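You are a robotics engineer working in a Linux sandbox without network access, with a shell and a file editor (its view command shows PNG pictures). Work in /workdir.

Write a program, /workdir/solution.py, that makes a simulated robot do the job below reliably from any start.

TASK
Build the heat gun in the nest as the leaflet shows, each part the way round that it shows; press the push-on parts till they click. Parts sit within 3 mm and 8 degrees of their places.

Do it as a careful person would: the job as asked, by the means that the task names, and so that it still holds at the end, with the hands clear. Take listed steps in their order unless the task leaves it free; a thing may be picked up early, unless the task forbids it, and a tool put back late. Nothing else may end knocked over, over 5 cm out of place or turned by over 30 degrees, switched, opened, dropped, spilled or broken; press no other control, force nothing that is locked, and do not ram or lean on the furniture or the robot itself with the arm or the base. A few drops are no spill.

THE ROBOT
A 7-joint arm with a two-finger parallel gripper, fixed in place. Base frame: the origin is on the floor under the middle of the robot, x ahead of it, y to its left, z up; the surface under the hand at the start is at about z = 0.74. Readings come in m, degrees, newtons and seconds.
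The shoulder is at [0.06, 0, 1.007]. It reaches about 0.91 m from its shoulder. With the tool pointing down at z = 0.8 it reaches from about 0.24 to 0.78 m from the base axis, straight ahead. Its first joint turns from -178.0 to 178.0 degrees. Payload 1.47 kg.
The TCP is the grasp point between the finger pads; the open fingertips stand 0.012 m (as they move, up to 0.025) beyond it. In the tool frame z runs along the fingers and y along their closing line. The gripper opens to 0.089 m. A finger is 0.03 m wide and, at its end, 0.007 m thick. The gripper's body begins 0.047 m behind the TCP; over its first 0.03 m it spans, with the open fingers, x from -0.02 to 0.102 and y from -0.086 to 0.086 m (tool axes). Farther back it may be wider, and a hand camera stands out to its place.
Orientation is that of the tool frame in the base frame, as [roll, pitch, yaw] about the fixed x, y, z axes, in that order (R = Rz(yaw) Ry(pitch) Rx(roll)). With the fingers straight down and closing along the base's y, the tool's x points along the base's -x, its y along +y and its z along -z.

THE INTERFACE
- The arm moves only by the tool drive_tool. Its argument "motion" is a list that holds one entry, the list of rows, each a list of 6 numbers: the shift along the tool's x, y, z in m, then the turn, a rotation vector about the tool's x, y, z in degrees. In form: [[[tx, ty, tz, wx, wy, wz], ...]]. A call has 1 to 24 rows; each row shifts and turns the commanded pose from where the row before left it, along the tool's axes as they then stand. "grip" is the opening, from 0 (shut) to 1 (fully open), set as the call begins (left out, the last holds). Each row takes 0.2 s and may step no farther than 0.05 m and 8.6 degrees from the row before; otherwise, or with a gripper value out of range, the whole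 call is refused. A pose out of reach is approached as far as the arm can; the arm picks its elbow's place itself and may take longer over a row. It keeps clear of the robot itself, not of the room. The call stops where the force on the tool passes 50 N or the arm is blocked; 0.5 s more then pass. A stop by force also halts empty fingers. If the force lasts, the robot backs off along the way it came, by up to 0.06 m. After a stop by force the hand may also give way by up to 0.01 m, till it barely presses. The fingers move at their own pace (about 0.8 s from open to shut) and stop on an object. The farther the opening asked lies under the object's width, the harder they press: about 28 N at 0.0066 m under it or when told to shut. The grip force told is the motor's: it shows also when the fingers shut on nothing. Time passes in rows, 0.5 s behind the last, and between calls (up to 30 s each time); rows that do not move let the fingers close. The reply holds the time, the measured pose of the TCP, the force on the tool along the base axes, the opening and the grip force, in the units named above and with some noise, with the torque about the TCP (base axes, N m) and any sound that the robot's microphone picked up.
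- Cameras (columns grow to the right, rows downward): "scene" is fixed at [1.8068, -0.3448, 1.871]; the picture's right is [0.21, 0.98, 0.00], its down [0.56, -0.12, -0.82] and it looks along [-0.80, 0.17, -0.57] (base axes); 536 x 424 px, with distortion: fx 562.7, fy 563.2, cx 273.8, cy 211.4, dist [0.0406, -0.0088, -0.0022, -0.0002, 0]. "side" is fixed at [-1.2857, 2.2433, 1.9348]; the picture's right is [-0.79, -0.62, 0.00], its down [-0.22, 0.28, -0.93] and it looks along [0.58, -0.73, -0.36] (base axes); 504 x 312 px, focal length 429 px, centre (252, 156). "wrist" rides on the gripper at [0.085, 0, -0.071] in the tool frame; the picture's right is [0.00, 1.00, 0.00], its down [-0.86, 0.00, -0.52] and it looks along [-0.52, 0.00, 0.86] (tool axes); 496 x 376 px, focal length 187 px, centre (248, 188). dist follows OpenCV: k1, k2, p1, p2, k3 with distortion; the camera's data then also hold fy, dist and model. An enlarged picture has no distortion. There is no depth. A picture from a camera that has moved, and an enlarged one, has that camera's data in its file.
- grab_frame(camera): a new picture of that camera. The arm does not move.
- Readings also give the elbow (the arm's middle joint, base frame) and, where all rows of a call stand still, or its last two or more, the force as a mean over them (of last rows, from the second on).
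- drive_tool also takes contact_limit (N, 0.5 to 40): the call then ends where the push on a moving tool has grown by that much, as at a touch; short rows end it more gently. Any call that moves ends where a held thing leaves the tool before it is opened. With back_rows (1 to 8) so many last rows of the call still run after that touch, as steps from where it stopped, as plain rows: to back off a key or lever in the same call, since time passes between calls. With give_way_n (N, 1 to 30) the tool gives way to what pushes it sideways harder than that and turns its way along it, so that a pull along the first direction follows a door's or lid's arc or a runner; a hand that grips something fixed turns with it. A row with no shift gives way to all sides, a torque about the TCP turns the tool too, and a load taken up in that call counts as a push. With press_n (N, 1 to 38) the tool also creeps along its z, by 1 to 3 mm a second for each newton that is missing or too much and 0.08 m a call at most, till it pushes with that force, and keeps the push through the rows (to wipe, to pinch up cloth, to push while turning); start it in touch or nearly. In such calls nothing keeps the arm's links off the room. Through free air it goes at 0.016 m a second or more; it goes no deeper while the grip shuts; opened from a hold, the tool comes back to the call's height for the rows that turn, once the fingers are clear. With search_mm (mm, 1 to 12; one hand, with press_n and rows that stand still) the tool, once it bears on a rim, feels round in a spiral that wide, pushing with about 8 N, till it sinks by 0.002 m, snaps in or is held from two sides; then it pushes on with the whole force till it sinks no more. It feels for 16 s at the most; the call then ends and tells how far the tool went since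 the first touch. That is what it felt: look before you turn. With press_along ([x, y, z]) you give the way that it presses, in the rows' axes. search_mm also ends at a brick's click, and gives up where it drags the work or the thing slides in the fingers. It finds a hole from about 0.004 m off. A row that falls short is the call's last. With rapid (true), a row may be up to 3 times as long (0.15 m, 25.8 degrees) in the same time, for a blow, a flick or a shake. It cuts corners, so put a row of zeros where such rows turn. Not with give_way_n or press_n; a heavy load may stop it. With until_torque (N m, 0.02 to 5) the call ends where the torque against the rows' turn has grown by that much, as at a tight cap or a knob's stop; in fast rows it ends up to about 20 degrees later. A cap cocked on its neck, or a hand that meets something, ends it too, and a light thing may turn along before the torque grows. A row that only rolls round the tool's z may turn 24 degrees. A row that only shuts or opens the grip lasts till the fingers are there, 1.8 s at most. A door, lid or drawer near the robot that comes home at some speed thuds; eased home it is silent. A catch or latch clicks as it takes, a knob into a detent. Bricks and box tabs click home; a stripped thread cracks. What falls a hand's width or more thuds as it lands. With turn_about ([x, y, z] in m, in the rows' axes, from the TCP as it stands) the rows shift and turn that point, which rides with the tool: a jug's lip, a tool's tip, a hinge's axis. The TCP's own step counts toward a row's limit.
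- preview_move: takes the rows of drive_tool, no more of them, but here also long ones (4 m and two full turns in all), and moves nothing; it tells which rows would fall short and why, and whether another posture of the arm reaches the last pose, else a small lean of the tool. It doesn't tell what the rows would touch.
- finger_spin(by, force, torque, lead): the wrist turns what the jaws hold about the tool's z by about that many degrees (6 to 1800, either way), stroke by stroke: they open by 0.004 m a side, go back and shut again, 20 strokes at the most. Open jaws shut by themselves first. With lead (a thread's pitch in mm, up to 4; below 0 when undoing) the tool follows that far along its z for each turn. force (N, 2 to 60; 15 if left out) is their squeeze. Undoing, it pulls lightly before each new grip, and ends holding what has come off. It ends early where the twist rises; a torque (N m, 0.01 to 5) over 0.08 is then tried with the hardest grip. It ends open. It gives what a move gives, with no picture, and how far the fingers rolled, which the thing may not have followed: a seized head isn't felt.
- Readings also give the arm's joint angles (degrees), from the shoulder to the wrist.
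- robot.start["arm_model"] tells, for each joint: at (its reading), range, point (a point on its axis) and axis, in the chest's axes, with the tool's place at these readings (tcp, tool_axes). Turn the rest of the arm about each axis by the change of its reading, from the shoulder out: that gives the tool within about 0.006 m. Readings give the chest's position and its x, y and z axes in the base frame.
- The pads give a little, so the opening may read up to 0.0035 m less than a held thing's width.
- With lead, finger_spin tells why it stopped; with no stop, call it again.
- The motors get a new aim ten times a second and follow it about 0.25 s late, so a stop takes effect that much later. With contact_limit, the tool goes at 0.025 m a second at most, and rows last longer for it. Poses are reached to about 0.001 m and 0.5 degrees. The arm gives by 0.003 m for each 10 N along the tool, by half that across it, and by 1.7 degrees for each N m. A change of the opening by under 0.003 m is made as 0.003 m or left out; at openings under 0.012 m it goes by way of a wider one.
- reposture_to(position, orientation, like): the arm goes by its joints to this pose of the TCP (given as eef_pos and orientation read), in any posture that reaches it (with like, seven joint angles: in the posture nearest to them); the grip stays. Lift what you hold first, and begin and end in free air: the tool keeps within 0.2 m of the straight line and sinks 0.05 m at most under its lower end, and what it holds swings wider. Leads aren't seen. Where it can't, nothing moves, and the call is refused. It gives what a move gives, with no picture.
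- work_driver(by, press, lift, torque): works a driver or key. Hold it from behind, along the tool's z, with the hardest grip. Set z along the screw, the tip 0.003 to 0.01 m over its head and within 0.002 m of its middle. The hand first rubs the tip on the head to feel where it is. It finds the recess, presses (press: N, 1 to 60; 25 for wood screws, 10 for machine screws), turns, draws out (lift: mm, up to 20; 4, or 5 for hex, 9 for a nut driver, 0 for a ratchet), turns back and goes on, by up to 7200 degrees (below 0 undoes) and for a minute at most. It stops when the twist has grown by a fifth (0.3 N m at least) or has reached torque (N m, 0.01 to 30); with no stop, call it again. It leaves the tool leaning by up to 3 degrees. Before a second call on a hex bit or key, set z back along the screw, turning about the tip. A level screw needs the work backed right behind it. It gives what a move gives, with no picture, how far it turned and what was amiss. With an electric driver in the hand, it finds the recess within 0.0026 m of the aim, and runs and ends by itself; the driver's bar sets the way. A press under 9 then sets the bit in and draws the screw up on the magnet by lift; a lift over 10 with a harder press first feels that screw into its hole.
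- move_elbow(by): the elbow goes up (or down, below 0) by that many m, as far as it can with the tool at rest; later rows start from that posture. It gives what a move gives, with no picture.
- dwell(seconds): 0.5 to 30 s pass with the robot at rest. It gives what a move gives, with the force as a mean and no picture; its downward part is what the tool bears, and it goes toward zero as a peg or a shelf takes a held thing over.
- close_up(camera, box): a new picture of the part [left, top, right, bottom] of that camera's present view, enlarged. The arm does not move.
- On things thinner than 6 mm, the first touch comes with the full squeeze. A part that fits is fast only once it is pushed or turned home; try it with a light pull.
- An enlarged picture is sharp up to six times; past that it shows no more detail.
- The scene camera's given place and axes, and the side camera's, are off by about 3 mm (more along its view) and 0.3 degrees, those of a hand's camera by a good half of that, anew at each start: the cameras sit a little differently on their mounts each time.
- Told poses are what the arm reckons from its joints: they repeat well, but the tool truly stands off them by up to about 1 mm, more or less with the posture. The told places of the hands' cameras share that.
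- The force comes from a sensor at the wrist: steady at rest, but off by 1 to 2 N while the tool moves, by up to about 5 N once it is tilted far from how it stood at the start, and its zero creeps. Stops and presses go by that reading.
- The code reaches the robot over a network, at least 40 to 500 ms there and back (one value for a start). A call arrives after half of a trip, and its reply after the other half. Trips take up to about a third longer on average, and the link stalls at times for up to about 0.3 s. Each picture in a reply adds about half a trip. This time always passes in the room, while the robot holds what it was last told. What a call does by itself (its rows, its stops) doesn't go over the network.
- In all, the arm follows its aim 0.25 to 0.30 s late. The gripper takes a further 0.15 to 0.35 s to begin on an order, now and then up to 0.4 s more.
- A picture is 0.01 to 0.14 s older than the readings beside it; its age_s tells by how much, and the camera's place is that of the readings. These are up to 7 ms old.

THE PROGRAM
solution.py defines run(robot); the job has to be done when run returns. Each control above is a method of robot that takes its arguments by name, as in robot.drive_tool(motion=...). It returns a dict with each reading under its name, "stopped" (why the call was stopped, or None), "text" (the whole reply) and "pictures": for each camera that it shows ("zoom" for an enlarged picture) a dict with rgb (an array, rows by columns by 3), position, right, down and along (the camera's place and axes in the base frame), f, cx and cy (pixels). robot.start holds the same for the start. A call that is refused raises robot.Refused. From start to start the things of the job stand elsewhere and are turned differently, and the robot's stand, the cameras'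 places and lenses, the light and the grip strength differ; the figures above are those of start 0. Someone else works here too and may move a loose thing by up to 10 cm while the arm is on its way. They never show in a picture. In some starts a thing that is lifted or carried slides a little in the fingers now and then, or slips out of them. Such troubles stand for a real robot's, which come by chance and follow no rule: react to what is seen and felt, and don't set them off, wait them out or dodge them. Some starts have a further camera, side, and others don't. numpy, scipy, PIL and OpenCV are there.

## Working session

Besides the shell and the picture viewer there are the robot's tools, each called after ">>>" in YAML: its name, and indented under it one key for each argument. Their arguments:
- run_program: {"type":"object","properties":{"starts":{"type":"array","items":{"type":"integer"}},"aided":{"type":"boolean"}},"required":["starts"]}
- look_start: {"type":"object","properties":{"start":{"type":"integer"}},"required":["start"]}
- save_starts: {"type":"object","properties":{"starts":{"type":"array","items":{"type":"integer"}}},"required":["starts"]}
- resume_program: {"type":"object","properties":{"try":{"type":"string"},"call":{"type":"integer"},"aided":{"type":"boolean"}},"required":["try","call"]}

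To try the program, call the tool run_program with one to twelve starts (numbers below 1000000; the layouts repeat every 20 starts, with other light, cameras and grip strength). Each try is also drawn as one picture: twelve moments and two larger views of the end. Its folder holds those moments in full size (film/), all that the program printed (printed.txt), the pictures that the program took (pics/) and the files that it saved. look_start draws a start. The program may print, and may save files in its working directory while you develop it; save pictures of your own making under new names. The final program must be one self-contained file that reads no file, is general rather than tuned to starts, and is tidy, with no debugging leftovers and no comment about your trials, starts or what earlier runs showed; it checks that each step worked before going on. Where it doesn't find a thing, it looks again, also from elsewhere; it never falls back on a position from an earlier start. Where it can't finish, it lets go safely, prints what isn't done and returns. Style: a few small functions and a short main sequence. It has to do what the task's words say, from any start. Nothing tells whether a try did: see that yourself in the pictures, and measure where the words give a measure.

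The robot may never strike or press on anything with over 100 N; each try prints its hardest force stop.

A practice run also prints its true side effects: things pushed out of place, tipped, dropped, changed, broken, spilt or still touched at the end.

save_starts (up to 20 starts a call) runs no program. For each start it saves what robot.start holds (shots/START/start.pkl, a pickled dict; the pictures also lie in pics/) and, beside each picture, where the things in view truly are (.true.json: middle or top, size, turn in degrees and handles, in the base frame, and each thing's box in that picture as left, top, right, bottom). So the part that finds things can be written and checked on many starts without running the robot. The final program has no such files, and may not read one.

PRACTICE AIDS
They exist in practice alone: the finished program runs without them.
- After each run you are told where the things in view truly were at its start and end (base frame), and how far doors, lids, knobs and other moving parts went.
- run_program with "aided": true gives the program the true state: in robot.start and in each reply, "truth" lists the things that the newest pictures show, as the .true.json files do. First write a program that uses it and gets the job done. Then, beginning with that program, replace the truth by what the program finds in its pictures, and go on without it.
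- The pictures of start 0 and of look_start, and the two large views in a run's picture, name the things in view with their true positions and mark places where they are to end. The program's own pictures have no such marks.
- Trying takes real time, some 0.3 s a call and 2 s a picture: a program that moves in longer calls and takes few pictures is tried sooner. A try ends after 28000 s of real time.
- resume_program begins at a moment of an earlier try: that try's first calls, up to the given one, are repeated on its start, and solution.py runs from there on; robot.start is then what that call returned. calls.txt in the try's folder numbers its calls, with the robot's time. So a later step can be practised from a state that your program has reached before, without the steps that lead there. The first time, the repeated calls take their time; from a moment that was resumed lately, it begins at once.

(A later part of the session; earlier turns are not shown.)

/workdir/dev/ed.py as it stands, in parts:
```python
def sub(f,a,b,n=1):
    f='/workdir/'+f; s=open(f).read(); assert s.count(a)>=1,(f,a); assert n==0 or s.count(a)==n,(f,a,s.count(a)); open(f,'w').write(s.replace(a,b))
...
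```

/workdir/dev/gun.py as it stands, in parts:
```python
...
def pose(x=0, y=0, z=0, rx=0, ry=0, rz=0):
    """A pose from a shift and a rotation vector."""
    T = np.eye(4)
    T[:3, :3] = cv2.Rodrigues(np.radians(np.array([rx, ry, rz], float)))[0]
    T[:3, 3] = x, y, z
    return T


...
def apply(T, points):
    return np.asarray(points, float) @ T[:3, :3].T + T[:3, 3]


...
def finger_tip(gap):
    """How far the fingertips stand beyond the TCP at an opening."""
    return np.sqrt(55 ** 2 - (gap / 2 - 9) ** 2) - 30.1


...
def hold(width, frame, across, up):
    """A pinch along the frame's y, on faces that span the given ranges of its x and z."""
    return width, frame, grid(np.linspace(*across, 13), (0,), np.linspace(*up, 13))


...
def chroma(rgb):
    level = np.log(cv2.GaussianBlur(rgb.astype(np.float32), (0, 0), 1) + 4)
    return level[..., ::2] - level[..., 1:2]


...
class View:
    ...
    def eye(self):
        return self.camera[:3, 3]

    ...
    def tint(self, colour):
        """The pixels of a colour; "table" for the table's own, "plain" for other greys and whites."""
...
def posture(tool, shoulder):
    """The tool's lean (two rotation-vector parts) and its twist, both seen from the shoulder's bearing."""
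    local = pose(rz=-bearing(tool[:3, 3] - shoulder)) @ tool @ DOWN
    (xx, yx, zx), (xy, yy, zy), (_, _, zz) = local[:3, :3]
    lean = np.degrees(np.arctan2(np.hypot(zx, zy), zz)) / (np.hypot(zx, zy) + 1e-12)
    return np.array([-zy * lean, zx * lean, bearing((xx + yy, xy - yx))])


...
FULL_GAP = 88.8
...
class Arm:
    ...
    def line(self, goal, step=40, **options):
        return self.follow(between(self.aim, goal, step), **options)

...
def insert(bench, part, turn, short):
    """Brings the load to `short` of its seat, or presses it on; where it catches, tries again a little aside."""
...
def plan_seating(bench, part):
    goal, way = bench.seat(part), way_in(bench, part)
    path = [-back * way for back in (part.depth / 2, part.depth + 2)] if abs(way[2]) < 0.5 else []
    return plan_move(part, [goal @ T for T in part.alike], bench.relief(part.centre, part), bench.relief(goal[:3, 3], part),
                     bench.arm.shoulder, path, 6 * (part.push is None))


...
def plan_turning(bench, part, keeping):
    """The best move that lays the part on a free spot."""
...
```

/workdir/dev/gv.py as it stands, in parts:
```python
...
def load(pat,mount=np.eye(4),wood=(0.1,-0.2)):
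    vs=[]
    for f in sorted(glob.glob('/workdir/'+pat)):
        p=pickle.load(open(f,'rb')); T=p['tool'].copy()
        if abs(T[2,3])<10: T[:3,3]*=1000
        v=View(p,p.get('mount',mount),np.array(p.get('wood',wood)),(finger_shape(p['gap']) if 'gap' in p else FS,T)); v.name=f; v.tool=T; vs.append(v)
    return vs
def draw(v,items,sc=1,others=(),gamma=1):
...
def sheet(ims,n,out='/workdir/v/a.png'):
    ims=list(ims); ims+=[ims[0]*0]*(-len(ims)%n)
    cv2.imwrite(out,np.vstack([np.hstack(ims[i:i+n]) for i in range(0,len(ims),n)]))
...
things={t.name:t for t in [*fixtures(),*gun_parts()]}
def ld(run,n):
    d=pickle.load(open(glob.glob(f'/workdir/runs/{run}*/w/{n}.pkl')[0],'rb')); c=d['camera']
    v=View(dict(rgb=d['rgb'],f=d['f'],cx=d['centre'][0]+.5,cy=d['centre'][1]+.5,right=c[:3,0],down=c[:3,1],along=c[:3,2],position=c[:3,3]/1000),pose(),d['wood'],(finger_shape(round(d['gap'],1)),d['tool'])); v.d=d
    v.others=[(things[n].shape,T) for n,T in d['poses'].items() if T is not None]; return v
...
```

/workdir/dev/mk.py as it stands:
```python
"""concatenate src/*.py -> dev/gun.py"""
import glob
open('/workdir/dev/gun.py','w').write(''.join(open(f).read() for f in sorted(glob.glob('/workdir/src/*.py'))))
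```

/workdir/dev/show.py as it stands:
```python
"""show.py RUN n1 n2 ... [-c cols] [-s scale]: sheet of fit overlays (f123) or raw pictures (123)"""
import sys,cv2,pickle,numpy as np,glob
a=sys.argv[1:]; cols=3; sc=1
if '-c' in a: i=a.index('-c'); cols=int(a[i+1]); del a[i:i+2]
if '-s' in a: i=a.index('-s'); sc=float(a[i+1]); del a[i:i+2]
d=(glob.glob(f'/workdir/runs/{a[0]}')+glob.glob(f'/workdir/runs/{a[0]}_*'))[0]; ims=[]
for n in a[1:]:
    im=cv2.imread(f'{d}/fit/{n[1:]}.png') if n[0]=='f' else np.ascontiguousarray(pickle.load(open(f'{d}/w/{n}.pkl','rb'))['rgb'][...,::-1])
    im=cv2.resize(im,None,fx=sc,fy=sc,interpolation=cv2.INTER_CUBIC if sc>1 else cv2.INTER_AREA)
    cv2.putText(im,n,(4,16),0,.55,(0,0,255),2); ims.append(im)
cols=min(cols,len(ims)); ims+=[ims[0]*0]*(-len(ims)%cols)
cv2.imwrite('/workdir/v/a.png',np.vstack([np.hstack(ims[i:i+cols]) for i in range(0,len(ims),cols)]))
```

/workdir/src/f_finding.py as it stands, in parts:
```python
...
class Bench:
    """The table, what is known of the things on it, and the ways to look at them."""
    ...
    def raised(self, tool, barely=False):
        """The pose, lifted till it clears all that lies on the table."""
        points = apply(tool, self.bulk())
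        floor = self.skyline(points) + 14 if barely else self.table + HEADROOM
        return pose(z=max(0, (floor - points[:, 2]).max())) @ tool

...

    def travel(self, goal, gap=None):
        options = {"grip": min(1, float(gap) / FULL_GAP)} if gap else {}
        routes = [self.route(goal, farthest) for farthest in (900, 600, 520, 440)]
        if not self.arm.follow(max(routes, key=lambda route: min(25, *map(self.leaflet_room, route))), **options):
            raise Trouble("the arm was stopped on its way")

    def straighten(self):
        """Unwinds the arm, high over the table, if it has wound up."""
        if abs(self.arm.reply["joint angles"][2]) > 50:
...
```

```bash
cd /workdir && awk '/checkpoint capacitor 2/{f=1} f' runs/043_start79/log.txt | grep -vE "lack\(gun|search" | sed 's/^ *//' | cut -c1-190 | head -90
```

```text
== checkpoint capacitor 2 call 529
> fit_part upper half
> build_in upper half
> true_up lower half
> sight lower half
#530 t1069 17r [32.3 125.3 14.5] {'grip': 0.811} -> [615.3 81.4 860.8] F[-0.1 -0.4 0.0] M[0.06 0.00 -0.01] J[4 -2 -80 52] g72.0/0 
#532 t1071 7r [75.0 -0.2 6.0]  -> [614.5 156.6 854.5] F[0.0 -0.4 0.1] M[0.06 0.01 -0.01] J[6 -4 -72 53] g72.0/0 
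fit lower half [531, 533] [-0.32 -0.01 -0.09 0.06 0.21 0.02] score 0.53 [0.54 0.51]
housing at [0.3 -0.3 0.2 0.1 0.2 -0.1]
housing at [0.3 -0.3 0.2 0.1 0.2 -0.1]
> plan_seating upper half
plan upper half 0.2s merit 3.8 w58 spread 6.0 short 0.0 tip [45.8 -0.4 3.8] z [0.17 0.00 -0.99] x [0.99 -0.00 0.17] pick [9 -5 60] place [-10 3 -106]
> take upper half
> sight upper half
#534 t1076 10r [192.1 50.2 1.1] {'grip': 0.788} -> [656.6 350.5 868.9] F[-0.1 -0.5 -0.1] M[0.08 -0.02 -0.02] J[11 1 -68 64] g68.7/0 
#536 t1078 7r [63.7 0.1 71.2]  -> [649.8 425.4 809.5] F[0.3 -0.3 0.0] M[0.06 0.05 0.00] J[11 -1 -62 64] g68.7/0 
fit upper half [535, 537] [0.08 -0.43 1.60 0.25 0.67 0.10] score 0.75 [0.75 0.74]
#538 t1080 4r [-1.8 -0.6 8.9]  -> [649.1 424.8 800.6] F[-0.4 -0.4 0.1] M[0.06 -0.06 -0.02] J[11 -0 -63 62] g68.7/0 
#539 t1083 12r [-6.3 -0.2 34.3] {'contact_limit': 6} -> [649.1 425.5 765.2] F[-0.4 -0.3 -0.1] M[0.04 -0.05 -0.03] J[11 -1 -63 58] g68.7/0 
#540 t1085 1r [-0.0 0.0 0.0] {'grip': 0.0} -> [649.1 425.5 765.4] F[-0.8 -0.6 0.3] M[0.12 -0.06 0.00] J[11 -1 -63 58] g57.9/27 
> line_up upper half
#541 t1091 24r [-82.1 -81.9 -98.7]  -> [566.4 311.0 845.5] F[0.0 -0.3 -1.0] M[0.05 0.03 -0.02] J[5 4 -28 48] g57.9/27 
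#542 t1096 24r [-1.6 69.2 -23.3]  -> [593.4 242.1 866.5] F[-0.3 -0.3 -0.9] M[0.07 -0.01 0.00] J[-12 5 32 54] g57.9/28 
#543 t1102 24r [59.2 38.4 14.7]  -> [612.2 170.1 858.2] F[-0.2 -0.1 -0.8] M[0.04 -0.03 0.00] J[-27 6 94 58] g57.9/28 
#544 t1104 7r [9.3 -0.7 19.5]  -> [614.3 157.0 840.0] F[-0.1 -0.4 -0.7] M[0.07 -0.02 0.00] J[-29 7 104 56] g57.9/27 
housing at [0.3 -0.3 0.2 0.1 0.2 -0.1]
> measure_hold 
fit upper half [545] [-0.00 0.01 0.16 -0.41 -0.59 0.05] score 0.73 [0.73]
> insert upper half
#546 t1105 2r [-1.4 -0.0 5.7]  -> [614.3 158.0 834.5] F[-0.1 -0.2 -0.6] M[0.05 -0.02 0.00] J[-29 7 105 55] g57.9/28 
#547 t1108 12r [-2.9 0.1 16.4] {'contact_limit': 5} -> [615.1 157.6 820.5] F[-0.8 -0.5 1.0] M[0.07 -0.02 0.01] J[-29 7 104 54] g57.9/28 stopped in row 12: the force on the tool changed by as
> press_on upper half
#548 t1110 4r [0.0 0.0 0.0] {'press_n': 10} -> [614.2 157.4 820.2] F[2.6 0.7 7.9] M[-0.17 0.38 0.11] J[-29 7 104 54] g57.9/27 
#549 t1111 4r [-0.0 0.0 0.0] {'press_n': 18} -> [614.1 157.4 819.6] F[2.8 0.5 17.2] M[-0.24 0.61 0.10] J[-29 7 104 54] g57.9/28 
#550 t1113 4r [0.0 0.0 0.0] {'press_n': 1} -> [614.0 157.4 820.1] F[0.3 -0.2 2.3] M[-0.04 0.14 0.03] J[-29 7 104 54] g57.9/28 
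#551 t1114 1r [0.0 0.0 0.0] {'grip': 0.702} -> [614.1 157.5 818.9] F[-0.3 -0.4 -0.2] M[0.07 -0.03 0.01] J[-29 8 104 54] g62.1/0 
> drive_home upper half
> press_down upper half
#552 t1119 21r [40.7 32.5 -36.8] {'grip': 0.001} -> [614.4 104.6 861.8] F[-0.3 -0.1 -0.6] M[0.03 0.00 -0.02] J[-10 5 -4 53] g57.6/27 
#553 t1122 12r [0.1 -0.0 17.7] {'contact_limit': 5} -> [615.5 104.3 846.5] F[0.0 -1.0 4.0] M[-0.09 0.02 0.00] J[-10 5 -3 51] g57.6/26 
#554 t1123 4r [0.0 0.0 0.0] {'press_n': 20} -> [613.3 104.0 841.7] F[1.5 0.2 14.9] M[-0.25 -0.12 0.02] J[-10 5 -3 48] g57.6/28 
#555 t1124 4r [0.0 0.0 0.0] {'press_n': 30} -> [613.2 104.2 841.0] F[3.9 0.1 27.3] M[-0.39 -0.31 0.07] J[-10 5 -3 46] g57.6/28 
#556 t1126 4r [0.0 -0.0 -0.0] {'press_n': 38} -> [610.1 102.7 831.8] F[5.6 -1.0 31.8] M[-0.47 0.05 0.08] J[-10 5 -3 45] g58.5/28 
#557 t1128 10r [-1.8 -0.1 3.6] {'contact_limit': 5} -> [610.0 102.8 831.7] F[7.3 -0.5 34.8] M[-0.55 0.02 0.09] J[-10 4 -3 44] g58.5/28 
#558 t1130 4r [0.0 0.0 0.0] {'press_n': 1} -> [610.3 102.5 832.8] F[1.8 -0.8 4.8] M[-0.16 -0.04 0.06] J[-9 5 -4 48] g58.5/28 
> check_seat upper half
> sight upper half
#559 t1132 7r [-99.3 -15.4 -42.1] {'grip': 1} -> [507.0 98.3 870.0] F[-0.2 -0.3 0.1] M[0.06 -0.02 -0.01] J[-9 2 -2 47] g88.8/0 
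#561 t1134 7r [77.4 0.8 -4.3]  -> [583.4 114.4 873.5] F[0.1 -0.2 -0.1] M[0.04 0.03 -0.01] J[-8 4 -3 53] g88.8/0 
fit upper half [560, 562] [-0.10 -1.69 -1.04 -0.97 -0.69 -0.17] score 0.28 [0.33 0.23]
> build_in upper half
> plan_seating upper half
plan upper half 0.8s merit 3.6 w42 spread 6.0 short 0.0 tip [69.2 -100.9 1.9] z [-0.00 0.00 -1.00] x [0.26 0.97 0.00] pick [-1 1 -31] place [-0 -0 -31]
> take upper half
> sight upper half
#563 t1141 11r [-138.9 -37.8 10.8] {'grip': 0.608} -> [440.4 151.3 864.5] F[0.0 -0.1 -0.2] M[0.02 0.00 -0.01] J[-6 -1 38 46] g54.0/0 
#565 t1143 7r [75.0 0.1 -1.0]  -> [513.5 131.2 865.1] F[0.1 -0.2 -0.3] M[0.04 0.03 0.00] J[-9 1 31 49] g54.0/0 
fit upper half [564, 566] [4.25 0.21 -0.32 -0.47 -0.03 0.19] score 0.34 [0.32 0.36]
#567 t1146 4r [1.4 4.1 10.0]  -> [513.1 126.7 854.9] F[0.0 -0.1 -0.2] M[0.04 0.00 0.00] J[-9 1 30 47] g54.0/0 
#568 t1149 12r [0.7 -0.8 34.6] {'contact_limit': 6} -> [513.6 127.0 819.8] F[0.2 -0.2 -0.1] M[0.04 0.04 0.00] J[-8 2 29 42] g54.0/0 
#569 t1151 1r [0.0 -0.0 -0.0] {'grip': 0.0} -> [514.3 128.6 820.8] F[0.9 2.5 0.6] M[0.12 -0.04 -0.05] J[-8 2 29 42] g18.9/27 
!! take the grip missed
!! build_in the grip missed
> recover 
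#570 t1152 1r [0.0 -0.0 0.0] {'grip': 0.262} -> [513.2 127.5 819.5] F[-0.2 0.0 -0.3] M[0.02 -0.02 -0.01] J[-8 2 29 42] g23.7/0 
#571 t1153 2r [-1.0 1.3 -54.3]  -> [513.5 126.8 874.7] F[0.1 -0.4 -0.3] M[0.05 0.02 -0.01] J[-8 1 30 50] g23.7/0 
#572 t1156 9r [-14.2 36.6 -132.0] {'grip': 1} -> [498.6 93.0 1007.2] F[0.1 0.0 -0.4] M[0.02 0.04 -0.01] J[-9 -1 1 69] g88.8/0 
> examine upper half [547 -327 755] r6
#574 t1162 24r [298.7 85.6 20.4] {'grip': 1} -> [561.1 -256.5 986.9] F[0.0 -0.4 -0.5] M[0.07 0.01 -0.01] J[-36 13 106 73] g88.8/0 
#575 t1164 6r [50.2 -53.8 4.0] {'grip': 1} -> [542.4 -328.2 983.6] F[0.1 -0.2 -0.1] M[0.03 0.02 -0.01] J[-40 18 124 75] g88.8/0 
#577 t1168 17r [-0.5 -6.2 0.4] {'grip': 1} -> [548.8 -331.8 983.0] F[0.0 -0.3 0.0] M[0.04 -0.01 0.00] J[-26 11 38 74] g88.8/0 
#579 t1172 17r [-0.9 -6.4 0.2] {'grip': 1} -> [551.7 -326.0 983.6] F[0.2 -0.5 -0.4] M[0.08 0.04 0.00] J[-12 5 -48 73] g88.8/0 
#581 t1176 17r [-0.4 -6.2 0.4] {'grip': 1} -> [546.4 -322.6 982.6] F[0.0 -0.3 -0.3] M[0.06 0.01 0.00] J[0 -0 -134 72] g88.8/0 
tumbled upper half [576, 578, 580, 582] 2 0s score 0.00 False
tumbled upper half [576, 578, 580, 582] 1 0s score 0.00 False
> examine upper half [581 110 775] r65
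#583 t1207 17r [363.6 263.0 -59.3] {'grip': 1} -> [576.3 113.8 1042.7] F[0.4 -0.4 -0.4] M[0.08 0.07 0.00] J[22 -4 -132 78] g88.8/0 
#585 t1211 17r [-0.5 7.0 0.4] {'grip': 1} -> [583.9 114.5 1041.7] F[0.3 -0.4 -0.3] M[0.07 0.06 0.00] J[14 -3 -43 78] g88.8/0 
#587 t1215 17r [-0.4 6.3 -0.0] {'grip': 1} -> [585.1 107.4 1041.6] F[0.2 -0.5 -0.3] M[0.09 0.05 0.00] J[7 -1 46 78] g88.8/0 
#589 t1219 17r [-0.6 6.3 -0.0] {'grip': 1} -> [578.4 106.0 1041.4] F[0.1 -0.2 -0.5] M[0.04 0.03 0.00] J[0 0 134 77] g88.8/0 
tumbled upper half [584, 586, 588, 590] 2 2s score 0.35 ('[542.0 104.1 802.0]', 'tilt 4', '[0.01 0.07 1.00]')
tumbled upper half [584, 586, 588, 590] 26 17s score 0.38 ('[551.1 100.8 758.0]', 'tilt 43', '[0.05 0.68 0.73]')
#591 t1255 24r [-468.3 -17.5 -21.2] {'grip': 1} -> [249.7 496.0 1061.5] F[0.1 -0.3 -0.2] M[0.06 0.01 -0.02] J[30 3 34 54] g88.8/0 
#592 t1257 10r [-66.0 -179.7 -8.0] {'grip': 1} -> [59.6 532.9 1068.3] F[-0.1 -0.4 -0.5] M[0.10 0.00 -0.03] J[36 9 -6 45] g88.8/0 
#597 t1261 13r [-6.8 279.2 -3.2] {'grip': 1} -> [326.7 462.0 1069.1] F[0.0 -0.3 -0.4] M[0.07 -0.02 -0.02] J[23 5 -4 46] g88.8/0 
#602 t1265 13r [-8.2 279.2 -3.2] {'grip': 1} -> [521.6 266.9 1069.1] F[0.2 -0.2 -0.3] M[0.05 0.02 -0.01] J[8 2 -2 45] g88.8/0 
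#607 t1268 13r [-7.7 279.3 -4.2] {'grip': 1} -> [592.6 -0.2 1069.4] F[0.3 -0.4 -0.1] M[0.07 0.03 0.00] J[-6 -1 0 45] g88.8/0 
#612 t1272 13r [-7.7 278.9 -3.7] {'grip': 1} -> [520.7 -267.2 1069.9] F[0.5 -0.3 -0.7] M[0.03 0.03 -0.01] J[-20 -5 3 45] g88.8/0 
#617 t1276 13r [-7.1 278.6 -2.8] {'grip': 1} -> [325.0 -461.7 1069.4] F[0.5 -0.1 -0.7] M[-0.01 0.06 -0.03] J[-33 -9 6 46] g88.8/0 
#622 t1279 13r [-7.3 278.4 -2.7] {'grip': 1} -> [59.1 -532.6 1069.8] F[0.7 -0.5 -0.3] M[0.06 0.12 -0.04] J[-50 -14 10 46] g88.8/0 
```

```bash
cd /workdir && grep -E "tumbled|examine|plan " runs/043_start79/log.txt | sed 's/^ *//' | cut -c1-130 | sed -n '/upper half \[584/,$p' | head -16; n=$(ls runs/043_start79/fit | sed 's/.png//' | sort -n | tail -4 | sed 's/^/f/'); python dev/show.py 043_start79 $n -c 4 -s 0.75
```

```text
tumbled upper half [584, 586, 588, 590] 2 2s score 0.35 ('[542.0 104.1 802.0]', 'tilt 4', '[0.01 0.07 1.00]')
tumbled upper half [584, 586, 588, 590] 26 17s score 0.38 ('[551.1 100.8 758.0]', 'tilt 43', '[0.05 0.68 0.73]')
> examine upper half [723 160 755] r36
tumbled upper half [629, 631, 633, 635] 2 2s score 0.36 ('[543.1 104.2 804.2]', 'tilt 3', '[-0.01 -0.05 1.00]')
tumbled upper half [629, 631, 633, 635] 26 17s score 0.40 ('[541.7 103.8 793.5]', 'tilt 5', '[-0.07 0.06 1.00]')
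> examine upper half [711 -7 755] r58
tumbled upper half [637, 639, 641, 643] 2 1s score 0.37 ('[541.9 104.4 798.6]', 'tilt 3', '[0.00 0.05 1.00]')
tumbled upper half [637, 639, 641, 643] 26 10s score 0.22 ('[754.9 58.7 789.5]', 'tilt 27', '[0.45 0.06 0.89]')
> examine upper half [625 170 774] r70
tumbled upper half [645, 647, 649, 651] 2 2s score 0.38 ('[543.4 102.3 797.4]', 'tilt 3', '[-0.04 0.03 1.00]')
tumbled upper half [645, 647, 649, 651] 26 16s score 0.38 ('[542.1 104.3 794.4]', 'tilt 3', '[-0.04 0.03 1.00]')
> examine upper half [535 170 774] r70
tumbled upper half [653, 655, 657, 659] 2 2s score 0.40 ('[541.4 104.4 804.6]', 'tilt 4', '[-0.02 0.07 1.00]')
tumbled upper half [653, 655, 657, 659] 26 17s score 0.38 ('[540.8 105.2 801.3]', 'tilt 8', '[-0.00 0.14 0.99]')
> examine upper half [455 170 774] r70
tumbled upper half [661, 663, 665, 667] 2 2s score 0.40 ('[539.4 105.8 801.4]', 'tilt 12', '[0.02 0.21 0.98]')
```

View /workdir/v/a.png

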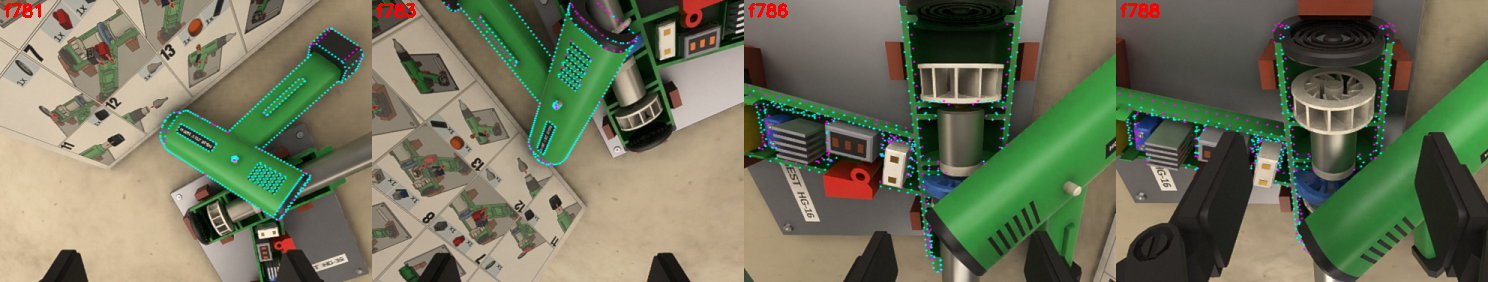

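```bash
cd /workdir && python - <<'E'
import sys; sys.path.insert(0,'dev')
from ed import *
sub('src/f_finding.py','''    def travel(self, goal, gap=None):
        options = {"grip": min(1, float(gap) / FULL_GAP)} if gap else {}
        routes''','''    def travel(self, goal, gap=None):
        """Goes to a pose, past the leaflet. The fingers take up a new opening only once they are clear of everything."""
        options, clear = {}, self.raised(self.arm.aim)
        if gap and abs(gap - self.arm.gap) > 1:
            options = {"grip": min(1, float(gap) / FULL_GAP)}
            if clear[2, 3] > self.arm.aim[2, 3] + 15:
                self.arm.line(clear)
        routes''')
E
cat > dev/t32.py <<'E'
"""plan from a saved state: t32.py RUN n part"""
import sys; sys.path.insert(0,'/workdir/dev')
from gv import *
import gun
def bench_at(run,n,cp='survey'):
    st=pickle.load(open(glob.glob(f'/workdir/runs/{run}*/cp_{cp}.pkl')[0],'rb')); d=ld(run,n).d
    class A: load=None; shoulder=st['arm']['shoulder']
    b=Bench(A()); b.table,b.top=st['table'],st['top']
    for k,t in b.things.items(): t.pose=d['poses'].get(k)
    return b
if __name__=='__main__':
    b=bench_at(sys.argv[1],int(sys.argv[2])); p=b.things[sys.argv[3]]; p.origin=p.pose
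    print(p.centre,p.pose[2,:3],p.shape.centre)
    def show(m): print(m.merit,m.width,m.width and apply(m.grasp,[0,0,finger_tip(m.width)]),m.width and posture(m.source@m.grasp,b.arm.shoulder))
    show(plan_seating(b,p)); show(plan_turning(b,p,24))
    p.holds=p.holds+[hold(58,pose(),(128,160),(2,8))]
    show(plan_seating(b,p)); show(plan_turning(b,p,24))
E
python dev/t32.py 043_start79 788 "upper half"
```

```text
[690.38  87.47 788.63] [-0.39  0.29  0.88] [ 85.19 -31.94  12.34]
-inf None None None
-inf None None None
-inf None None None
-inf None None None
```

```bash
cd /workdir && python -c "
import sys; sys.path.insert(0,'dev'); import mk, gun"
```

```text
(no output)
```

>>> run_program:
  starts: [99,74,75,76,78,60,61,62]

```text
start 99: the program ran to its end; ended at 1514 s after 747 calls; force stops 0; side effects: none; picture: runs/044_start99/film.png
truly, at the start (base frame, m): lower housing half middle [0.467, -0.098, 0.758], turned -91.0 degrees; air grille middle [0.648, -0.291, 0.774], turned 1.0 degrees; vane ring middle [0.648, -0.335, 0.774], turned -2.0 degrees; heater cartridge middle [0.714, -0.274, 0.772], turned -5.0 degrees; fan motor middle [0.847, -0.172, 0.767], turned -49.0 degrees; ceramic cutout middle [0.448, 0.299, 0.754], turned -7.0 degrees; trigger switch middle [0.418, 0.456, 0.754], turned -24.0 degrees; speed board middle [0.705, 0.24, 0.754], turned -116.0 degrees; block capacitor middle [0.495, 0.436, 0.754], turned 41.0 degrees; mains inlet middle [0.618, 0.273, 0.755], turned -164.0 degrees; trigger middle [0.507, 0.328, 0.751], turned -131.0 degrees; fan wheel middle [0.668, -0.054, 0.748], turned -136.0 degrees; upper housing half middle [0.714, 0.484, 0.759], turned 96.0 degrees; heat shield middle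 [0.648, -0.224, 0.778], turned -90.0 degrees; spot nozzle middle [0.546, -0.343, 0.755], turned 133.0 degrees; grip pad middle [0.425, -0.302, 0.745], turned -111.0 degrees
truly, at the end (base frame, m): lower housing half middle [0.544, 0.104, 0.783], turned -90.0 degrees; trigger middle [0.543, 0.104, 0.793], turned -103.0 degrees; upper housing half middle [0.545, 0.104, 0.813], turned -90.0 degrees; heat shield middle [0.615, 0.002, 0.793], turned 18.0 degrees; spot nozzle middle [0.616, -0.05, 0.792], turned 0.0 degrees; grip pad middle [0.527, 0.126, 0.819], turned -90.0 degrees; heat knob middle [0.615, 0.124, 0.83], turned -108.0 degrees; leaflet middle [0.864, 0.092, 0.873], turned -84.0 degrees

start 74: the program ran to its end; ended at 413 s after 199 calls; force stops 0; side effects: none; picture: runs/044_start74/film.png
truly, at the start (base frame, m): lower housing half middle [0.582, -0.239, 0.758], turned 1.0 degrees; air grille middle [0.611, -0.483, 0.774], turned 21.0 degrees; vane ring middle [0.626, -0.525, 0.774], turned 18.0 degrees; heater cartridge middle [0.668, -0.445, 0.772], turned 14.0 degrees; fan motor middle [0.416, -0.304, 0.767], turned 49.0 degrees; ceramic cutout middle [0.425, 0.132, 0.754], turned -63.0 degrees; trigger switch middle [0.437, 0.34, 0.754], turned -7.0 degrees; speed board middle [0.675, 0.006, 0.754], turned 178.0 degrees; block capacitor middle [0.339, -0.164, 0.754], turned 129.0 degrees; mains inlet middle [0.537, 0.133, 0.755], turned -129.0 degrees; trigger middle [0.627, 0.139, 0.751], turned -24.0 degrees; fan wheel middle [0.464, -0.507, 0.748], turned -169.0 degrees; upper housing half middle [0.588, 0.33, 0.759], turned -172.0 degrees; heat shield middle [0.589, -0.42, 0.778], turned -70.0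 degrees; spot nozzle middle [0.456, -0.413, 0.755], turned -75.0 degrees; grip pad middle [0.397, -0.413, 0.745], turned 5.0 degrees
truly, at the end (base frame, m): lower housing half middle [0.582, -0.239, 0.758], turned 1.0 degrees; air grille middle [0.611, -0.483, 0.774], turned 21.0 degrees; vane ring middle [0.626, -0.525, 0.774], turned 18.0 degrees; heater cartridge middle [0.668, -0.445, 0.772], turned 14.0 degrees; fan motor middle [0.416, -0.304, 0.767], turned 49.0 degrees; ceramic cutout middle [0.425, 0.132, 0.754], turned -63.0 degrees; trigger switch middle [0.437, 0.34, 0.754], turned -7.0 degrees; speed board middle [0.675, 0.006, 0.754], turned 178.0 degrees; block capacitor middle [0.339, -0.164, 0.754], turned 129.0 degrees; mains inlet middle [0.537, 0.133, 0.755], turned -129.0 degrees; trigger middle [0.627, 0.139, 0.751], turned -24.0 degrees; fan wheel middle [0.464, -0.507, 0.748], turned -169.0 degrees; upper housing half middle [0.588, 0.33, 0.759], turned -172.0 degrees; heat shield middle [0.589, -0.42, 0.778], turned -70.0 degrees; spot nozzle middle [0.456, -0.413, 0.755], turned -75.0 degrees; grip pad middle [0.397, -0.413, 0.745], turned 5.0 degrees
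Stopped: not found: switch. Not fitted: lower half, heater, vane ring, motor, fan wheel, air grille, trigger, switch, board, cutout, inlet, capacitor, upper half, heat shield, nozzle, knob, grip pad

start 75: the program ran to its end; ended at 1682 s after 760 calls; force stops 0; side effects: none; picture: runs/044_start75/film.png
truly, at the start (base frame, m): lower housing half middle [0.37, -0.13, 0.758], turned -93.0 degrees; air grille middle [0.555, -0.334, 0.774], turned 12.0 degrees; vane ring middle [0.563, -0.377, 0.774], turned 9.0 degrees; heater cartridge middle [0.616, -0.305, 0.772], turned 5.0 degrees; fan motor middle [0.343, -0.266, 0.767], turned -7.0 degrees; ceramic cutout middle [0.599, 0.228, 0.754], turned 179.0 degrees; trigger switch middle [0.33, 0.31, 0.754], turned -125.0 degrees; speed board middle [0.475, 0.606, 0.754], turned 124.0 degrees; block capacitor middle [0.27, 0.413, 0.754], turned -151.0 degrees; mains inlet middle [0.377, 0.391, 0.755], turned 164.0 degrees; trigger middle [0.421, 0.518, 0.751], turned -115.0 degrees; fan wheel middle [0.611, 0.082, 0.748], turned 76.0 degrees; upper housing half middle [0.595, 0.421, 0.759], turned 86.0 degrees; heat shield middle [0.542, -0.268, 0.778], turned -79.0 degrees; spot nozzle middle [0.651, -0.136, 0.755], turned 109.0 degrees; grip pad middle [0.435, -0.367, 0.745], turned -111.0 degrees
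truly, at the end (base frame, m): lower housing half middle [0.445, 0.104, 0.783], turned -90.0 degrees; trigger middle [0.443, 0.104, 0.793], turned -104.0 degrees; upper housing half middle [0.445, 0.104, 0.813], turned -90.0 degrees; heat shield middle [0.516, 0.003, 0.793], turned 34.0 degrees; spot nozzle middle [0.516, -0.05, 0.792], turned 0.0 degrees; grip pad middle [0.427, 0.126, 0.819], turned -90.0 degrees; heat knob middle [0.516, 0.124, 0.83], turned 19.0 degrees; leaflet middle [0.821, 0.081, 0.873], turned -93.0 degrees

start 76: the program ran to its end; ended at 1443 s after 708 calls; force stops 0; side effects: none; picture: runs/044_start76/film.png
truly, at the start (base frame, m): lower housing half middle [0.372, -0.125, 0.758], turned -96.0 degrees; air grille middle [0.629, -0.262, 0.774], turned -25.0 degrees; vane ring middle [0.609, -0.302, 0.774], turned -28.0 degrees; heater cartridge middle [0.696, -0.277, 0.772], turned -32.0 degrees; fan motor middle [0.285, -0.272, 0.767], turned 9.0 degrees; ceramic cutout middle [0.377, 0.297, 0.754], turned 59.0 degrees; trigger switch middle [0.312, 0.359, 0.754], turned 132.0 degrees; speed board middle [0.573, 0.295, 0.754], turned 112.0 degrees; block capacitor middle [0.475, 0.558, 0.754], turned 105.0 degrees; mains inlet middle [0.62, 0.103, 0.755], turned 144.0 degrees; trigger middle [0.26, 0.124, 0.751], turned -40.0 degrees; fan wheel middle [0.539, -0.073, 0.748], turned -145.0 degrees; upper housing half middle [0.485, 0.424, 0.759], turned -90.0 degrees; heat shield middle [0.659, -0.202, 0.778], turned -116.0 degrees; spot nozzle middle [0.477, -0.281, 0.755], turned -67.0 degrees; grip pad middle [0.324, -0.348, 0.745], turned -108.0 degrees
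truly, at the end (base frame, m): lower housing half middle [0.444, 0.103, 0.783], turned -90.0 degrees; air grille middle [0.514, 0.191, 0.793], turned -1.0 degrees; trigger middle [0.443, 0.102, 0.793], turned -101.0 degrees; upper housing half middle [0.444, 0.103, 0.813], turned -90.0 degrees; heat shield middle [0.514, 0.001, 0.793], turned 93.0 degrees; spot nozzle middle [0.514, -0.052, 0.792], turned 0.0 degrees; grip pad middle [0.427, 0.126, 0.819], turned -90.0 degrees; heat knob middle [0.515, 0.123, 0.83], turned 98.0 degrees; leaflet middle [0.793, 0.159, 0.873], turned -91.0 degrees

start 78: the program ran to its end; ended at 1536 s after 693 calls; force stops 0; side effects: none; picture: runs/044_start78/film.png
truly, at the start (base frame, m): lower housing half middle [0.402, -0.16, 0.758], turned -88.0 degrees; air grille middle [0.612, -0.322, 0.774], turned 14.0 degrees; vane ring middle [0.621, -0.365, 0.774], turned 11.0 degrees; heater cartridge middle [0.672, -0.291, 0.772], turned 7.0 degrees; fan motor middle [0.624, -0.04, 0.767], turned -5.0 degrees; ceramic cutout middle [0.391, 0.287, 0.754], turned 101.0 degrees; trigger switch middle [0.38, 0.212, 0.754], turned 102.0 degrees; speed board middle [0.612, 0.174, 0.754], turned 164.0 degrees; block capacitor middle [0.501, 0.255, 0.754], turned -179.0 degrees; mains inlet middle [0.318, 0.376, 0.755], turned -174.0 degrees; trigger middle [0.308, -0.02, 0.751], turned -78.0 degrees; fan wheel middle [0.303, -0.331, 0.748], turned 24.0 degrees; upper housing half middle [0.565, 0.412, 0.759], turned 160.0 degrees; heat shield middle [0.597, -0.257, 0.778], turned -77.0 degrees; spot nozzle middle [0.436, -0.36, 0.755], turned 174.0 degrees; grip pad middle [0.337, -0.453, 0.745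], turned 44.0 degrees
truly, at the end (base frame, m): lower housing half middle [0.445, 0.055, 0.783], turned -90.0 degrees; air grille middle [0.517, 0.143, 0.793], turned -179.0 degrees; heater cartridge middle [0.516, -0.027, 0.794], turned 11.0 degrees; trigger middle [0.444, 0.054, 0.793], turned -105.0 degrees; upper housing half middle [0.445, 0.055, 0.813], turned -90.0 degrees; heat shield middle [0.516, -0.048, 0.793], turned 26.0 degrees; spot nozzle middle [0.516, -0.1, 0.792], turned 0.0 degrees; grip pad middle [0.428, 0.077, 0.819], turned 90.0 degrees; heat knob middle [0.516, 0.074, 0.83], turned 129.0 degrees; leaflet middle [0.789, 0.05, 0.873], turned -86.0 degrees

start 60: the program ran to its end; ended at 1479 s after 682 calls; force stops 0; side effects: none; picture: runs/044_start60/film.png
truly, at the start (base frame, m): lower housing half middle [0.522, -0.114, 0.758], turned 105.0 degrees; air grille middle [0.54, -0.386, 0.774], turned 5.0 degrees; vane ring middle [0.543, -0.43, 0.774], turned 2.0 degrees; heater cartridge middle [0.605, -0.365, 0.772], turned -2.0 degrees; fan motor middle [0.318, -0.278, 0.767], turned 133.0 degrees; ceramic cutout middle [0.484, 0.225, 0.754], turned 78.0 degrees; trigger switch middle [0.374, 0.495, 0.754], turned -2.0 degrees; speed board middle [0.299, 0.216, 0.754], turned 143.0 degrees; block capacitor middle [0.276, 0.432, 0.754], turned -7.0 degrees; mains inlet middle [0.441, 0.203, 0.755], turned 95.0 degrees; trigger middle [0.284, 0.05, 0.751], turned 57.0 degrees; fan wheel middle [0.318, -0.189, 0.748], turned -149.0 degrees; upper housing half middle [0.538, 0.389, 0.759], turned 109.0 degrees; heat shield middle [0.536, -0.319, 0.778], turned -86.0 degrees; spot nozzle middle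 [0.446, -0.515, 0.755], turned -49.0 degrees; grip pad middle [0.399, -0.367, 0.745], turned -49.0 degrees
truly, at the end (base frame, m): lower housing half middle [0.445, 0.055, 0.783], turned -90.0 degrees; air grille middle [0.516, 0.142, 0.793], turned -179.0 degrees; heater cartridge middle [0.515, -0.027, 0.794], turned 7.0 degrees; trigger middle [0.443, 0.054, 0.793], turned -102.0 degrees; upper housing half middle [0.445, 0.055, 0.813], turned -90.0 degrees; heat shield middle [0.515, -0.048, 0.793], turned 33.0 degrees; spot nozzle middle [0.515, -0.101, 0.792], turned 0.0 degrees; grip pad middle [0.427, 0.077, 0.819], turned 91.0 degrees; heat knob middle [0.515, 0.074, 0.83], turned -143.0 degrees; leaflet middle [0.795, -0.025, 0.873], turned -87.0 degrees

start 61: the program ran to its end; ended at 1893 s after 746 calls; force stops 0; side effects: none; picture: runs/044_start61/film.png
truly, at the start (base frame, m): lower housing half middle [0.343, -0.052, 0.758], turned 2.0 degrees; air grille middle [0.502, -0.233, 0.774], turned -3.0 degrees; vane ring middle [0.498, -0.277, 0.774], turned -6.0 degrees; heater cartridge middle [0.569, -0.222, 0.772], turned -10.0 degrees; fan motor middle [0.517, -0.395, 0.767], turned -123.0 degrees; ceramic cutout middle [0.292, 0.25, 0.754], turned -164.0 degrees; trigger switch middle [0.402, 0.446, 0.754], turned 118.0 degrees; speed board middle [0.368, 0.319, 0.754], turned -145.0 degrees; block capacitor middle [0.317, 0.549, 0.754], turned -23.0 degrees; mains inlet middle [0.553, 0.042, 0.755], turned -36.0 degrees; trigger middle [0.663, 0.333, 0.751], turned 5.0 degrees; fan wheel middle [0.702, -0.223, 0.748], turned -158.0 degrees; upper housing half middle [0.614, 0.534, 0.759], turned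 -1.0 degrees; heat shield middle [0.507, -0.166, 0.778], turned -94.0 degrees; spot nozzle middle [0.54, -0.074, 0.755], turned -149.0 degrees; grip pad middle [0.366, -0.376, 0.745], turned -153.0 degrees
truly, at the end (base frame, m): lower housing half middle [0.445, 0.155, 0.783], turned -90.0 degrees; air grille middle [0.515, 0.242, 0.793], turned 0.0 degrees; vane ring middle [0.514, 0.151, 0.793], turned 0.0 degrees; heater cartridge middle [0.515, 0.073, 0.794], turned 3.0 degrees; fan motor middle [0.515, 0.187, 0.793], turned 0.0 degrees; ceramic cutout middle [0.473, 0.165, 0.792], turned 75.0 degrees; trigger switch middle [0.451, 0.179, 0.792], turned 75.0 degrees; speed board middle [0.413, 0.18, 0.792], turned -105.0 degrees; block capacitor middle [0.384, 0.188, 0.792], turned -105.0 degrees; mains inlet middle [0.363, 0.194, 0.793], turned -105.0 degrees; trigger middle [0.444, 0.154, 0.793], turned -102.0 degrees; fan wheel middle [0.515, 0.211, 0.793], turned -180.0 degrees; upper housing half middle [0.445, 0.155, 0.813], turned -90.0 degrees; heat shield middle [0.515, 0.052, 0.793], turned 13.0 degrees; spot nozzle middle [0.516, -0.001, 0.792], turned 0.0 degrees; grip pad middle [0.427, 0.177, 0.819], turned -90.0 degrees

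start 62: the program ran to its end; ended at 2010 s after 816 calls; force stops 0; side effects: none; picture: runs/044_start62/film.png
truly, at the start (base frame, m): lower housing half middle [0.448, 0.148, 0.758], turned -52.0 degrees; air grille middle [0.738, 0.126, 0.774], turned 42.0 degrees; vane ring middle [0.766, 0.092, 0.774], turned 39.0 degrees; heater cartridge middle [0.778, 0.181, 0.772], turned 35.0 degrees; fan motor middle [0.648, -0.076, 0.767], turned 134.0 degrees; ceramic cutout middle [0.195, 0.252, 0.754], turned -149.0 degrees; mains inlet middle [0.337, 0.558, 0.755], turned 140.0 degrees; fan wheel middle [0.747, -0.027, 0.748], turned 98.0 degrees; heat shield middle [0.695, 0.177, 0.778], turned -49.0 degrees; spot nozzle middle [0.588, 0.048, 0.755], turned -43.0 degrees; grip pad middle [0.614, -0.012, 0.745], turned 133.0 degrees; heat knob middle [0.619, 0.329, 0.747], turned -175.0 degrees
truly, at the end (base frame, m): lower housing half middle [0.347, 0.354, 0.783], turned -45.0 degrees; trigger middle [0.346, 0.352, 0.793], turned -58.0 degrees; upper housing half middle [0.347, 0.354, 0.813], turned -45.0 degrees; heat shield middle [0.469, 0.332, 0.793], turned 173.0 degrees; spot nozzle middle [0.507, 0.294, 0.792], turned -135.0 degrees; grip pad middle [0.319, 0.357, 0.819], turned 135.0 degrees; heat knob middle [0.383, 0.418, 0.83], turned -159.0 degrees; leaflet middle [0.639, 0.566, 0.873], turned -50.0 degrees
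```

```bash
cd /workdir && grep -E "!! (build_in|fit|recover|check|drive)|CRASH|left the tool" runs/044*/log.txt | sed 's/runs\/044_//; s/\/log.txt: */ /' | cut -c1-70; grep -E "search (switch|inlet|cutout|board|capacitor)" runs/044_start74/log.txt | head -40; ls runs/044_start74/w | sort -n | tr '\n' ' ' | sed 's/.pkl//g'
```

```text
start62 #279 t695 24r [-77.6 -268.4 -52.8]  -> [579.5 306.0 811.9] F[0
start62 !! build_in the air grille is not where it was
start62 !! build_in the arm was stopped on its way
start62 #668 t1624 13r [0.0 -120.1 0.8]  -> [522.5 192.3 880.9] F[0.4 
start62 !! build_in the nozzle is not where it was
start62 !! build_in the grip pad is not where it was
start75 #203 t480 24r [-132.3 33.0 36.9]  -> [529.2 -108.6 836.9] F[0.
start75 !! build_in the fan wheel is not where it was
start75 !! build_in the inlet is not where it was
start78 !! build_in the lower half is not where it was
start99 !! build_in the fan wheel is not where it was
search cutout 65 0.34 [463.1 -502.6 755.2]
search switch 67 0.36 [400.9 -391.0 754.7]
search board 67 0.39 [401.4 -395.0 750.0]
search cutout 67 0.45 [402.7 -389.4 755.2]
search inlet 67 0.46 [400.2 -395.5 755.5]
search cutout 73 0.45 [329.9 -170.5 755.2]
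search capacitor 73 0.64 [338.4 -163.1 754.4]
search cutout 77 0.45 [737.6 -173.4 755.2]
search switch 79 0.39 [670.1 0.6 754.7]
search board 79 0.69 [673.8 7.2 750.0]
search cutout 79 0.44 [668.3 1.2 755.2]
search inlet 79 0.39 [674.3 1.0 755.5]
search cutout 83 0.35 [541.9 132.7 755.2]
search inlet 83 0.55 [536.2 133.8 755.5]
search cutout 89 0.30 [795.0 228.3 755.2]
search switch 145 0.35 [692.5 257.4 754.7]
6 7 8 9 11 12 13 14 16 17 18 19 21 22 23 24 26 27 28 29 31 32 33 34 36 37 38 39 42 43 44 45 47 48 49 50 52 53 54 55 57 58 59 60 63 65 67 69 71 73 75 77 79 81 83 85 87 89 91 93 95 97 100 101 102 103 105 106 107 108 110 111 112 113 115 116 117 118 120 121 122 123 125 126 127 128 130 131 132 133 135 137 139 141 143 145 147 149 151 153 154 155 156 158 159 160 161 163 164 165 166 168 169 170 171 173 174 175 176 178 179 180 181 183 184 185 186 188 190 192 194 196 198 
```

```bash
cd /workdir && cat > dev/t33.py <<'E'
"""survey tiles with the table tint: t33.py RUN n..."""
import sys; sys.path.insert(0,'/workdir/dev')
from gv import *
run=sys.argv[1]; wood=ld(run,63).wood; print(wood); A=[];B=[]
for n in sys.argv[2:]:
    v=ld(run,n); v.wood=wood; im=draw(v,[]); cv2.putText(im,n,(4,30),0,1,(0,0,255),2); A.append(im); m=im.copy(); m[v.tint('table')>0]=(255,0,0); B.append(m)
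sheet([cv2.resize(i,None,fx=.6,fy=.6,interpolation=cv2.INTER_AREA) for i in A+B],len(A))
E
python dev/t33.py 044_start74 17 18 22 85 87 91; python - <<'E'
import sys; sys.path.insert(0,'/workdir/dev')
from gv import *
for n in [63,65,67,69,71,73,75,77,79,81,83,85,87,89,91,93,95,97,135,137,139,141,143,145,147,149,151,188,190,192,194,196,198]: print(n,ld('044_start74',n).eye[:2].round(),end='; ')
print({k:apply(T,things[k].shape.centre).round().tolist() for k,T in ld('044_start74',198).d['poses'].items() if T is not None and k in('cutout','inlet','knob','grip pad')})
E
```

```text
[ 0.11 -0.19]
63 [ 332. -463.]; 65 [ 465. -510.]; 67 [ 396. -414.]; 69 [ 461. -413.]; 71 [ 413. -302.]; 73 [ 337. -164.]; 75 [ 627. -206.]; 77 [ 736. -166.]; 79 [674.   3.]; 81 [628. 135.]; 83 [582. 141.]; 85 [807. 227.]; 87 [569. 164.]; 89 [753. 260.]; 91 [659. 346.]; 93 [552. 374.]; 95 [643. 463.]; 97 [600. 474.]; 135 [ 496. -206.]; 137 [ 634. -203.]; 139 [658. 192.]; 141 [842. 253.]; 143 [585. 178.]; 145 [748. 251.]; 147 [737. 361.]; 149 [552. 421.]; 151 [610. 478.]; 188 [ 420. -413.]; 190 [ 493. -207.]; 192 [ 633. -203.]; 194 [740. 207.]; 196 [800. 229.]; 198 [550. 377.]; {'cutout': [738.0, -173.0, 755.0], 'inlet': [536.0, 134.0, 756.0], 'knob': [334.0, -461.0, 747.0], 'grip pad': [398.0, -412.0, 746.0]}
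```

View /workdir/v/a.png

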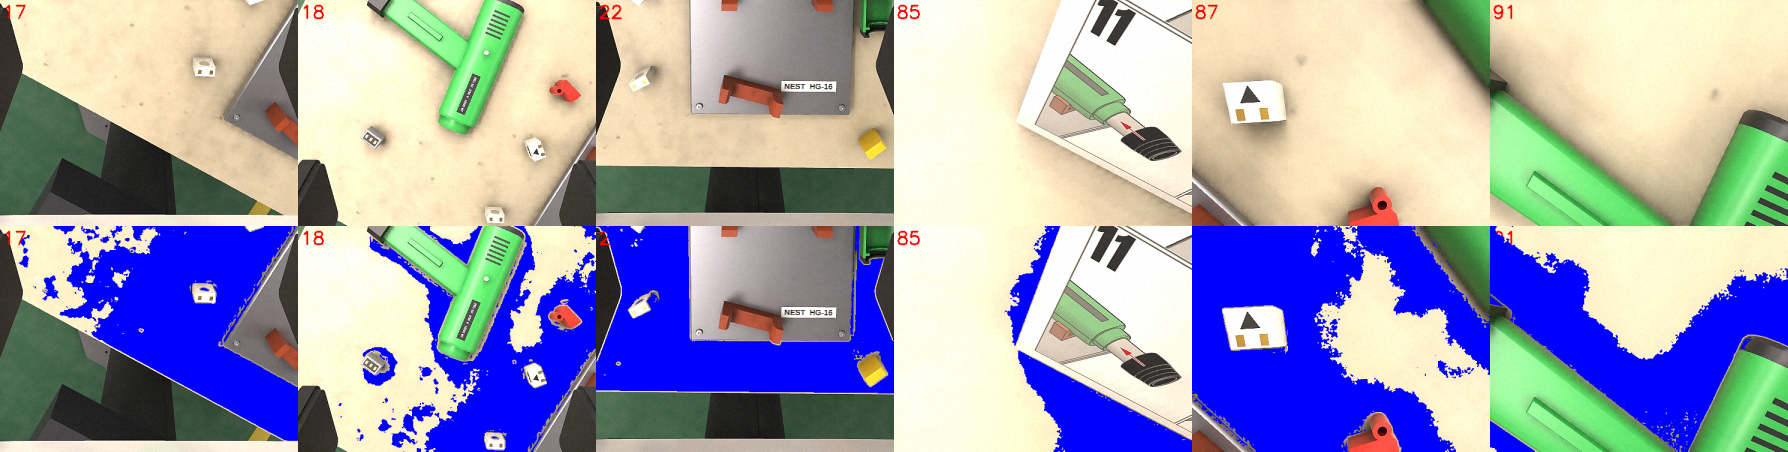

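```bash
cd /workdir && python - <<'E'
import sys,re; sys.path.insert(0,'/workdir/dev')
from gv import *
for n in 18,85,91:
    v=ld('044_start74',n); im=cv2.GaussianBlur(v.rgb.astype('f4'),(0,0),1).reshape(-1,3); c=chroma(v.rgb).reshape(-1,2)
    ok=(im[:,0]>=im[:,1]-1)&(im[:,1]>im[:,2]+8)&(im[:,2]>130)
    print(n,[(int(b),np.median(im[m],0).round().tolist(),np.median(c[m],0).round(2).tolist()) for b in range(150,250,15) for m in [ok&(abs(im[:,2]-b)<7)] if m.sum()>300])
best={}
for f in sorted(glob.glob('runs/0[34]*/log.txt')):
    if f<'runs/035' or '039' in f or '042' in f: continue
    t=open(f).read(); t=t[:t.find('checkpoint survey')] if 'checkpoint survey' in t else t[:t.find('> plan_seating')] if '> plan_seating' in t else ''
    d={}
    for m in re.finditer(r'search (.*) \d+ ([\d.]+) \[',t): d[m[1]]=max(d.get(m[1],0),float(m[2]))
    for k,s in d.items(): best.setdefault(k,[]).append(s)
for k,s in best.items(): print(k,len(s),np.sort(s)[:5],np.median(s))
E
```

```text
18 [(150, [204.0, 184.0, 151.0], [0.10999999940395355, -0.1899999976158142]), (165, [224.0, 201.0, 166.0], [0.10999999940395355, -0.1899999976158142]), (180, [245.0, 219.0, 181.0], [0.10999999940395355, -0.1899999976158142]), (195, [254.0, 237.0, 196.0], [0.07000000029802322, -0.1899999976158142]), (210, [254.0, 251.0, 209.0], [0.009999999776482582, -0.18000000715255737]), (225, [254.0, 254.0, 222.0], [0.0, -0.12999999523162842]), (240, [254.0, 254.0, 239.0], [0.0, -0.05999999865889549])]
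85 [(150, [201.0, 180.0, 151.0], [0.10999999940395355, -0.18000000715255737]), (165, [221.0, 199.0, 166.0], [0.10999999940395355, -0.18000000715255737]), (180, [239.0, 214.0, 180.0], [0.10999999940395355, -0.17000000178813934]), (195, [253.0, 230.0, 195.0], [0.07999999821186066, -0.17000000178813934]), (210, [254.0, 249.0, 211.0], [0.019999999552965164, -0.17000000178813934]), (225, [254.0, 254.0, 227.0], [0.0, -0.10000000149011612]), (240, [254.0, 254.0, 238.0], [0.0, -0.05999999865889549])]
91 [(150, [201.0, 184.0, 151.0], [0.07999999821186066, -0.1899999976158142]), (165, [220.0, 200.0, 166.0], [0.09000000357627869, -0.1899999976158142]), (180, [239.0, 217.0, 180.0], [0.09000000357627869, -0.18000000715255737]), (195, [254.0, 237.0, 196.0], [0.07000000029802322, -0.18000000715255737]), (210, [254.0, 249.0, 209.0], [0.019999999552965164, -0.17000000178813934]), (225, [255.0, 255.0, 219.0], [0.0, -0.15000000596046448])]
leaflet 41 [0.53 0.57 0.59 0.59 0.61] 0.74
nest 41 [0.59 0.59 0.59 0.6  0.61] 0.68
lower half 41 [0.45 0.47 0.47 0.48 0.49] 0.53
upper half 41 [0.52 0.53 0.54 0.57 0.57] 0.63
full rack 41 [0.56 0.57 0.58 0.58 0.59] 0.68
nozzle 41 [0.47 0.5  0.51 0.51 0.52] 0.58
switch 41 [0.62 0.65 0.66 0.67 0.67] 0.73
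cutout 41 [0.52 0.53 0.56 0.58 0.59] 0.71
inlet 41 [0.55 0.55 0.57 0.57 0.6 ] 0.67
grip pad 41 [0.61 0.63 0.64 0.65 0.65] 0.73
motor 41 [0.57 0.58 0.58 0.6  0.6 ] 0.64
knob 41 [0.6  0.62 0.63 0.63 0.64] 0.68
fan wheel 41 [0.77 0.77 0.78 0.78 0.79] 0.83
trigger 41 [0.67 0.69 0.69 0.69 0.69] 0.7
board 41 [0.65 0.66 0.67 0.67 0.67] 0.69
capacitor 41 [0.48 0.53 0.54 0.54 0.56] 0.68
```

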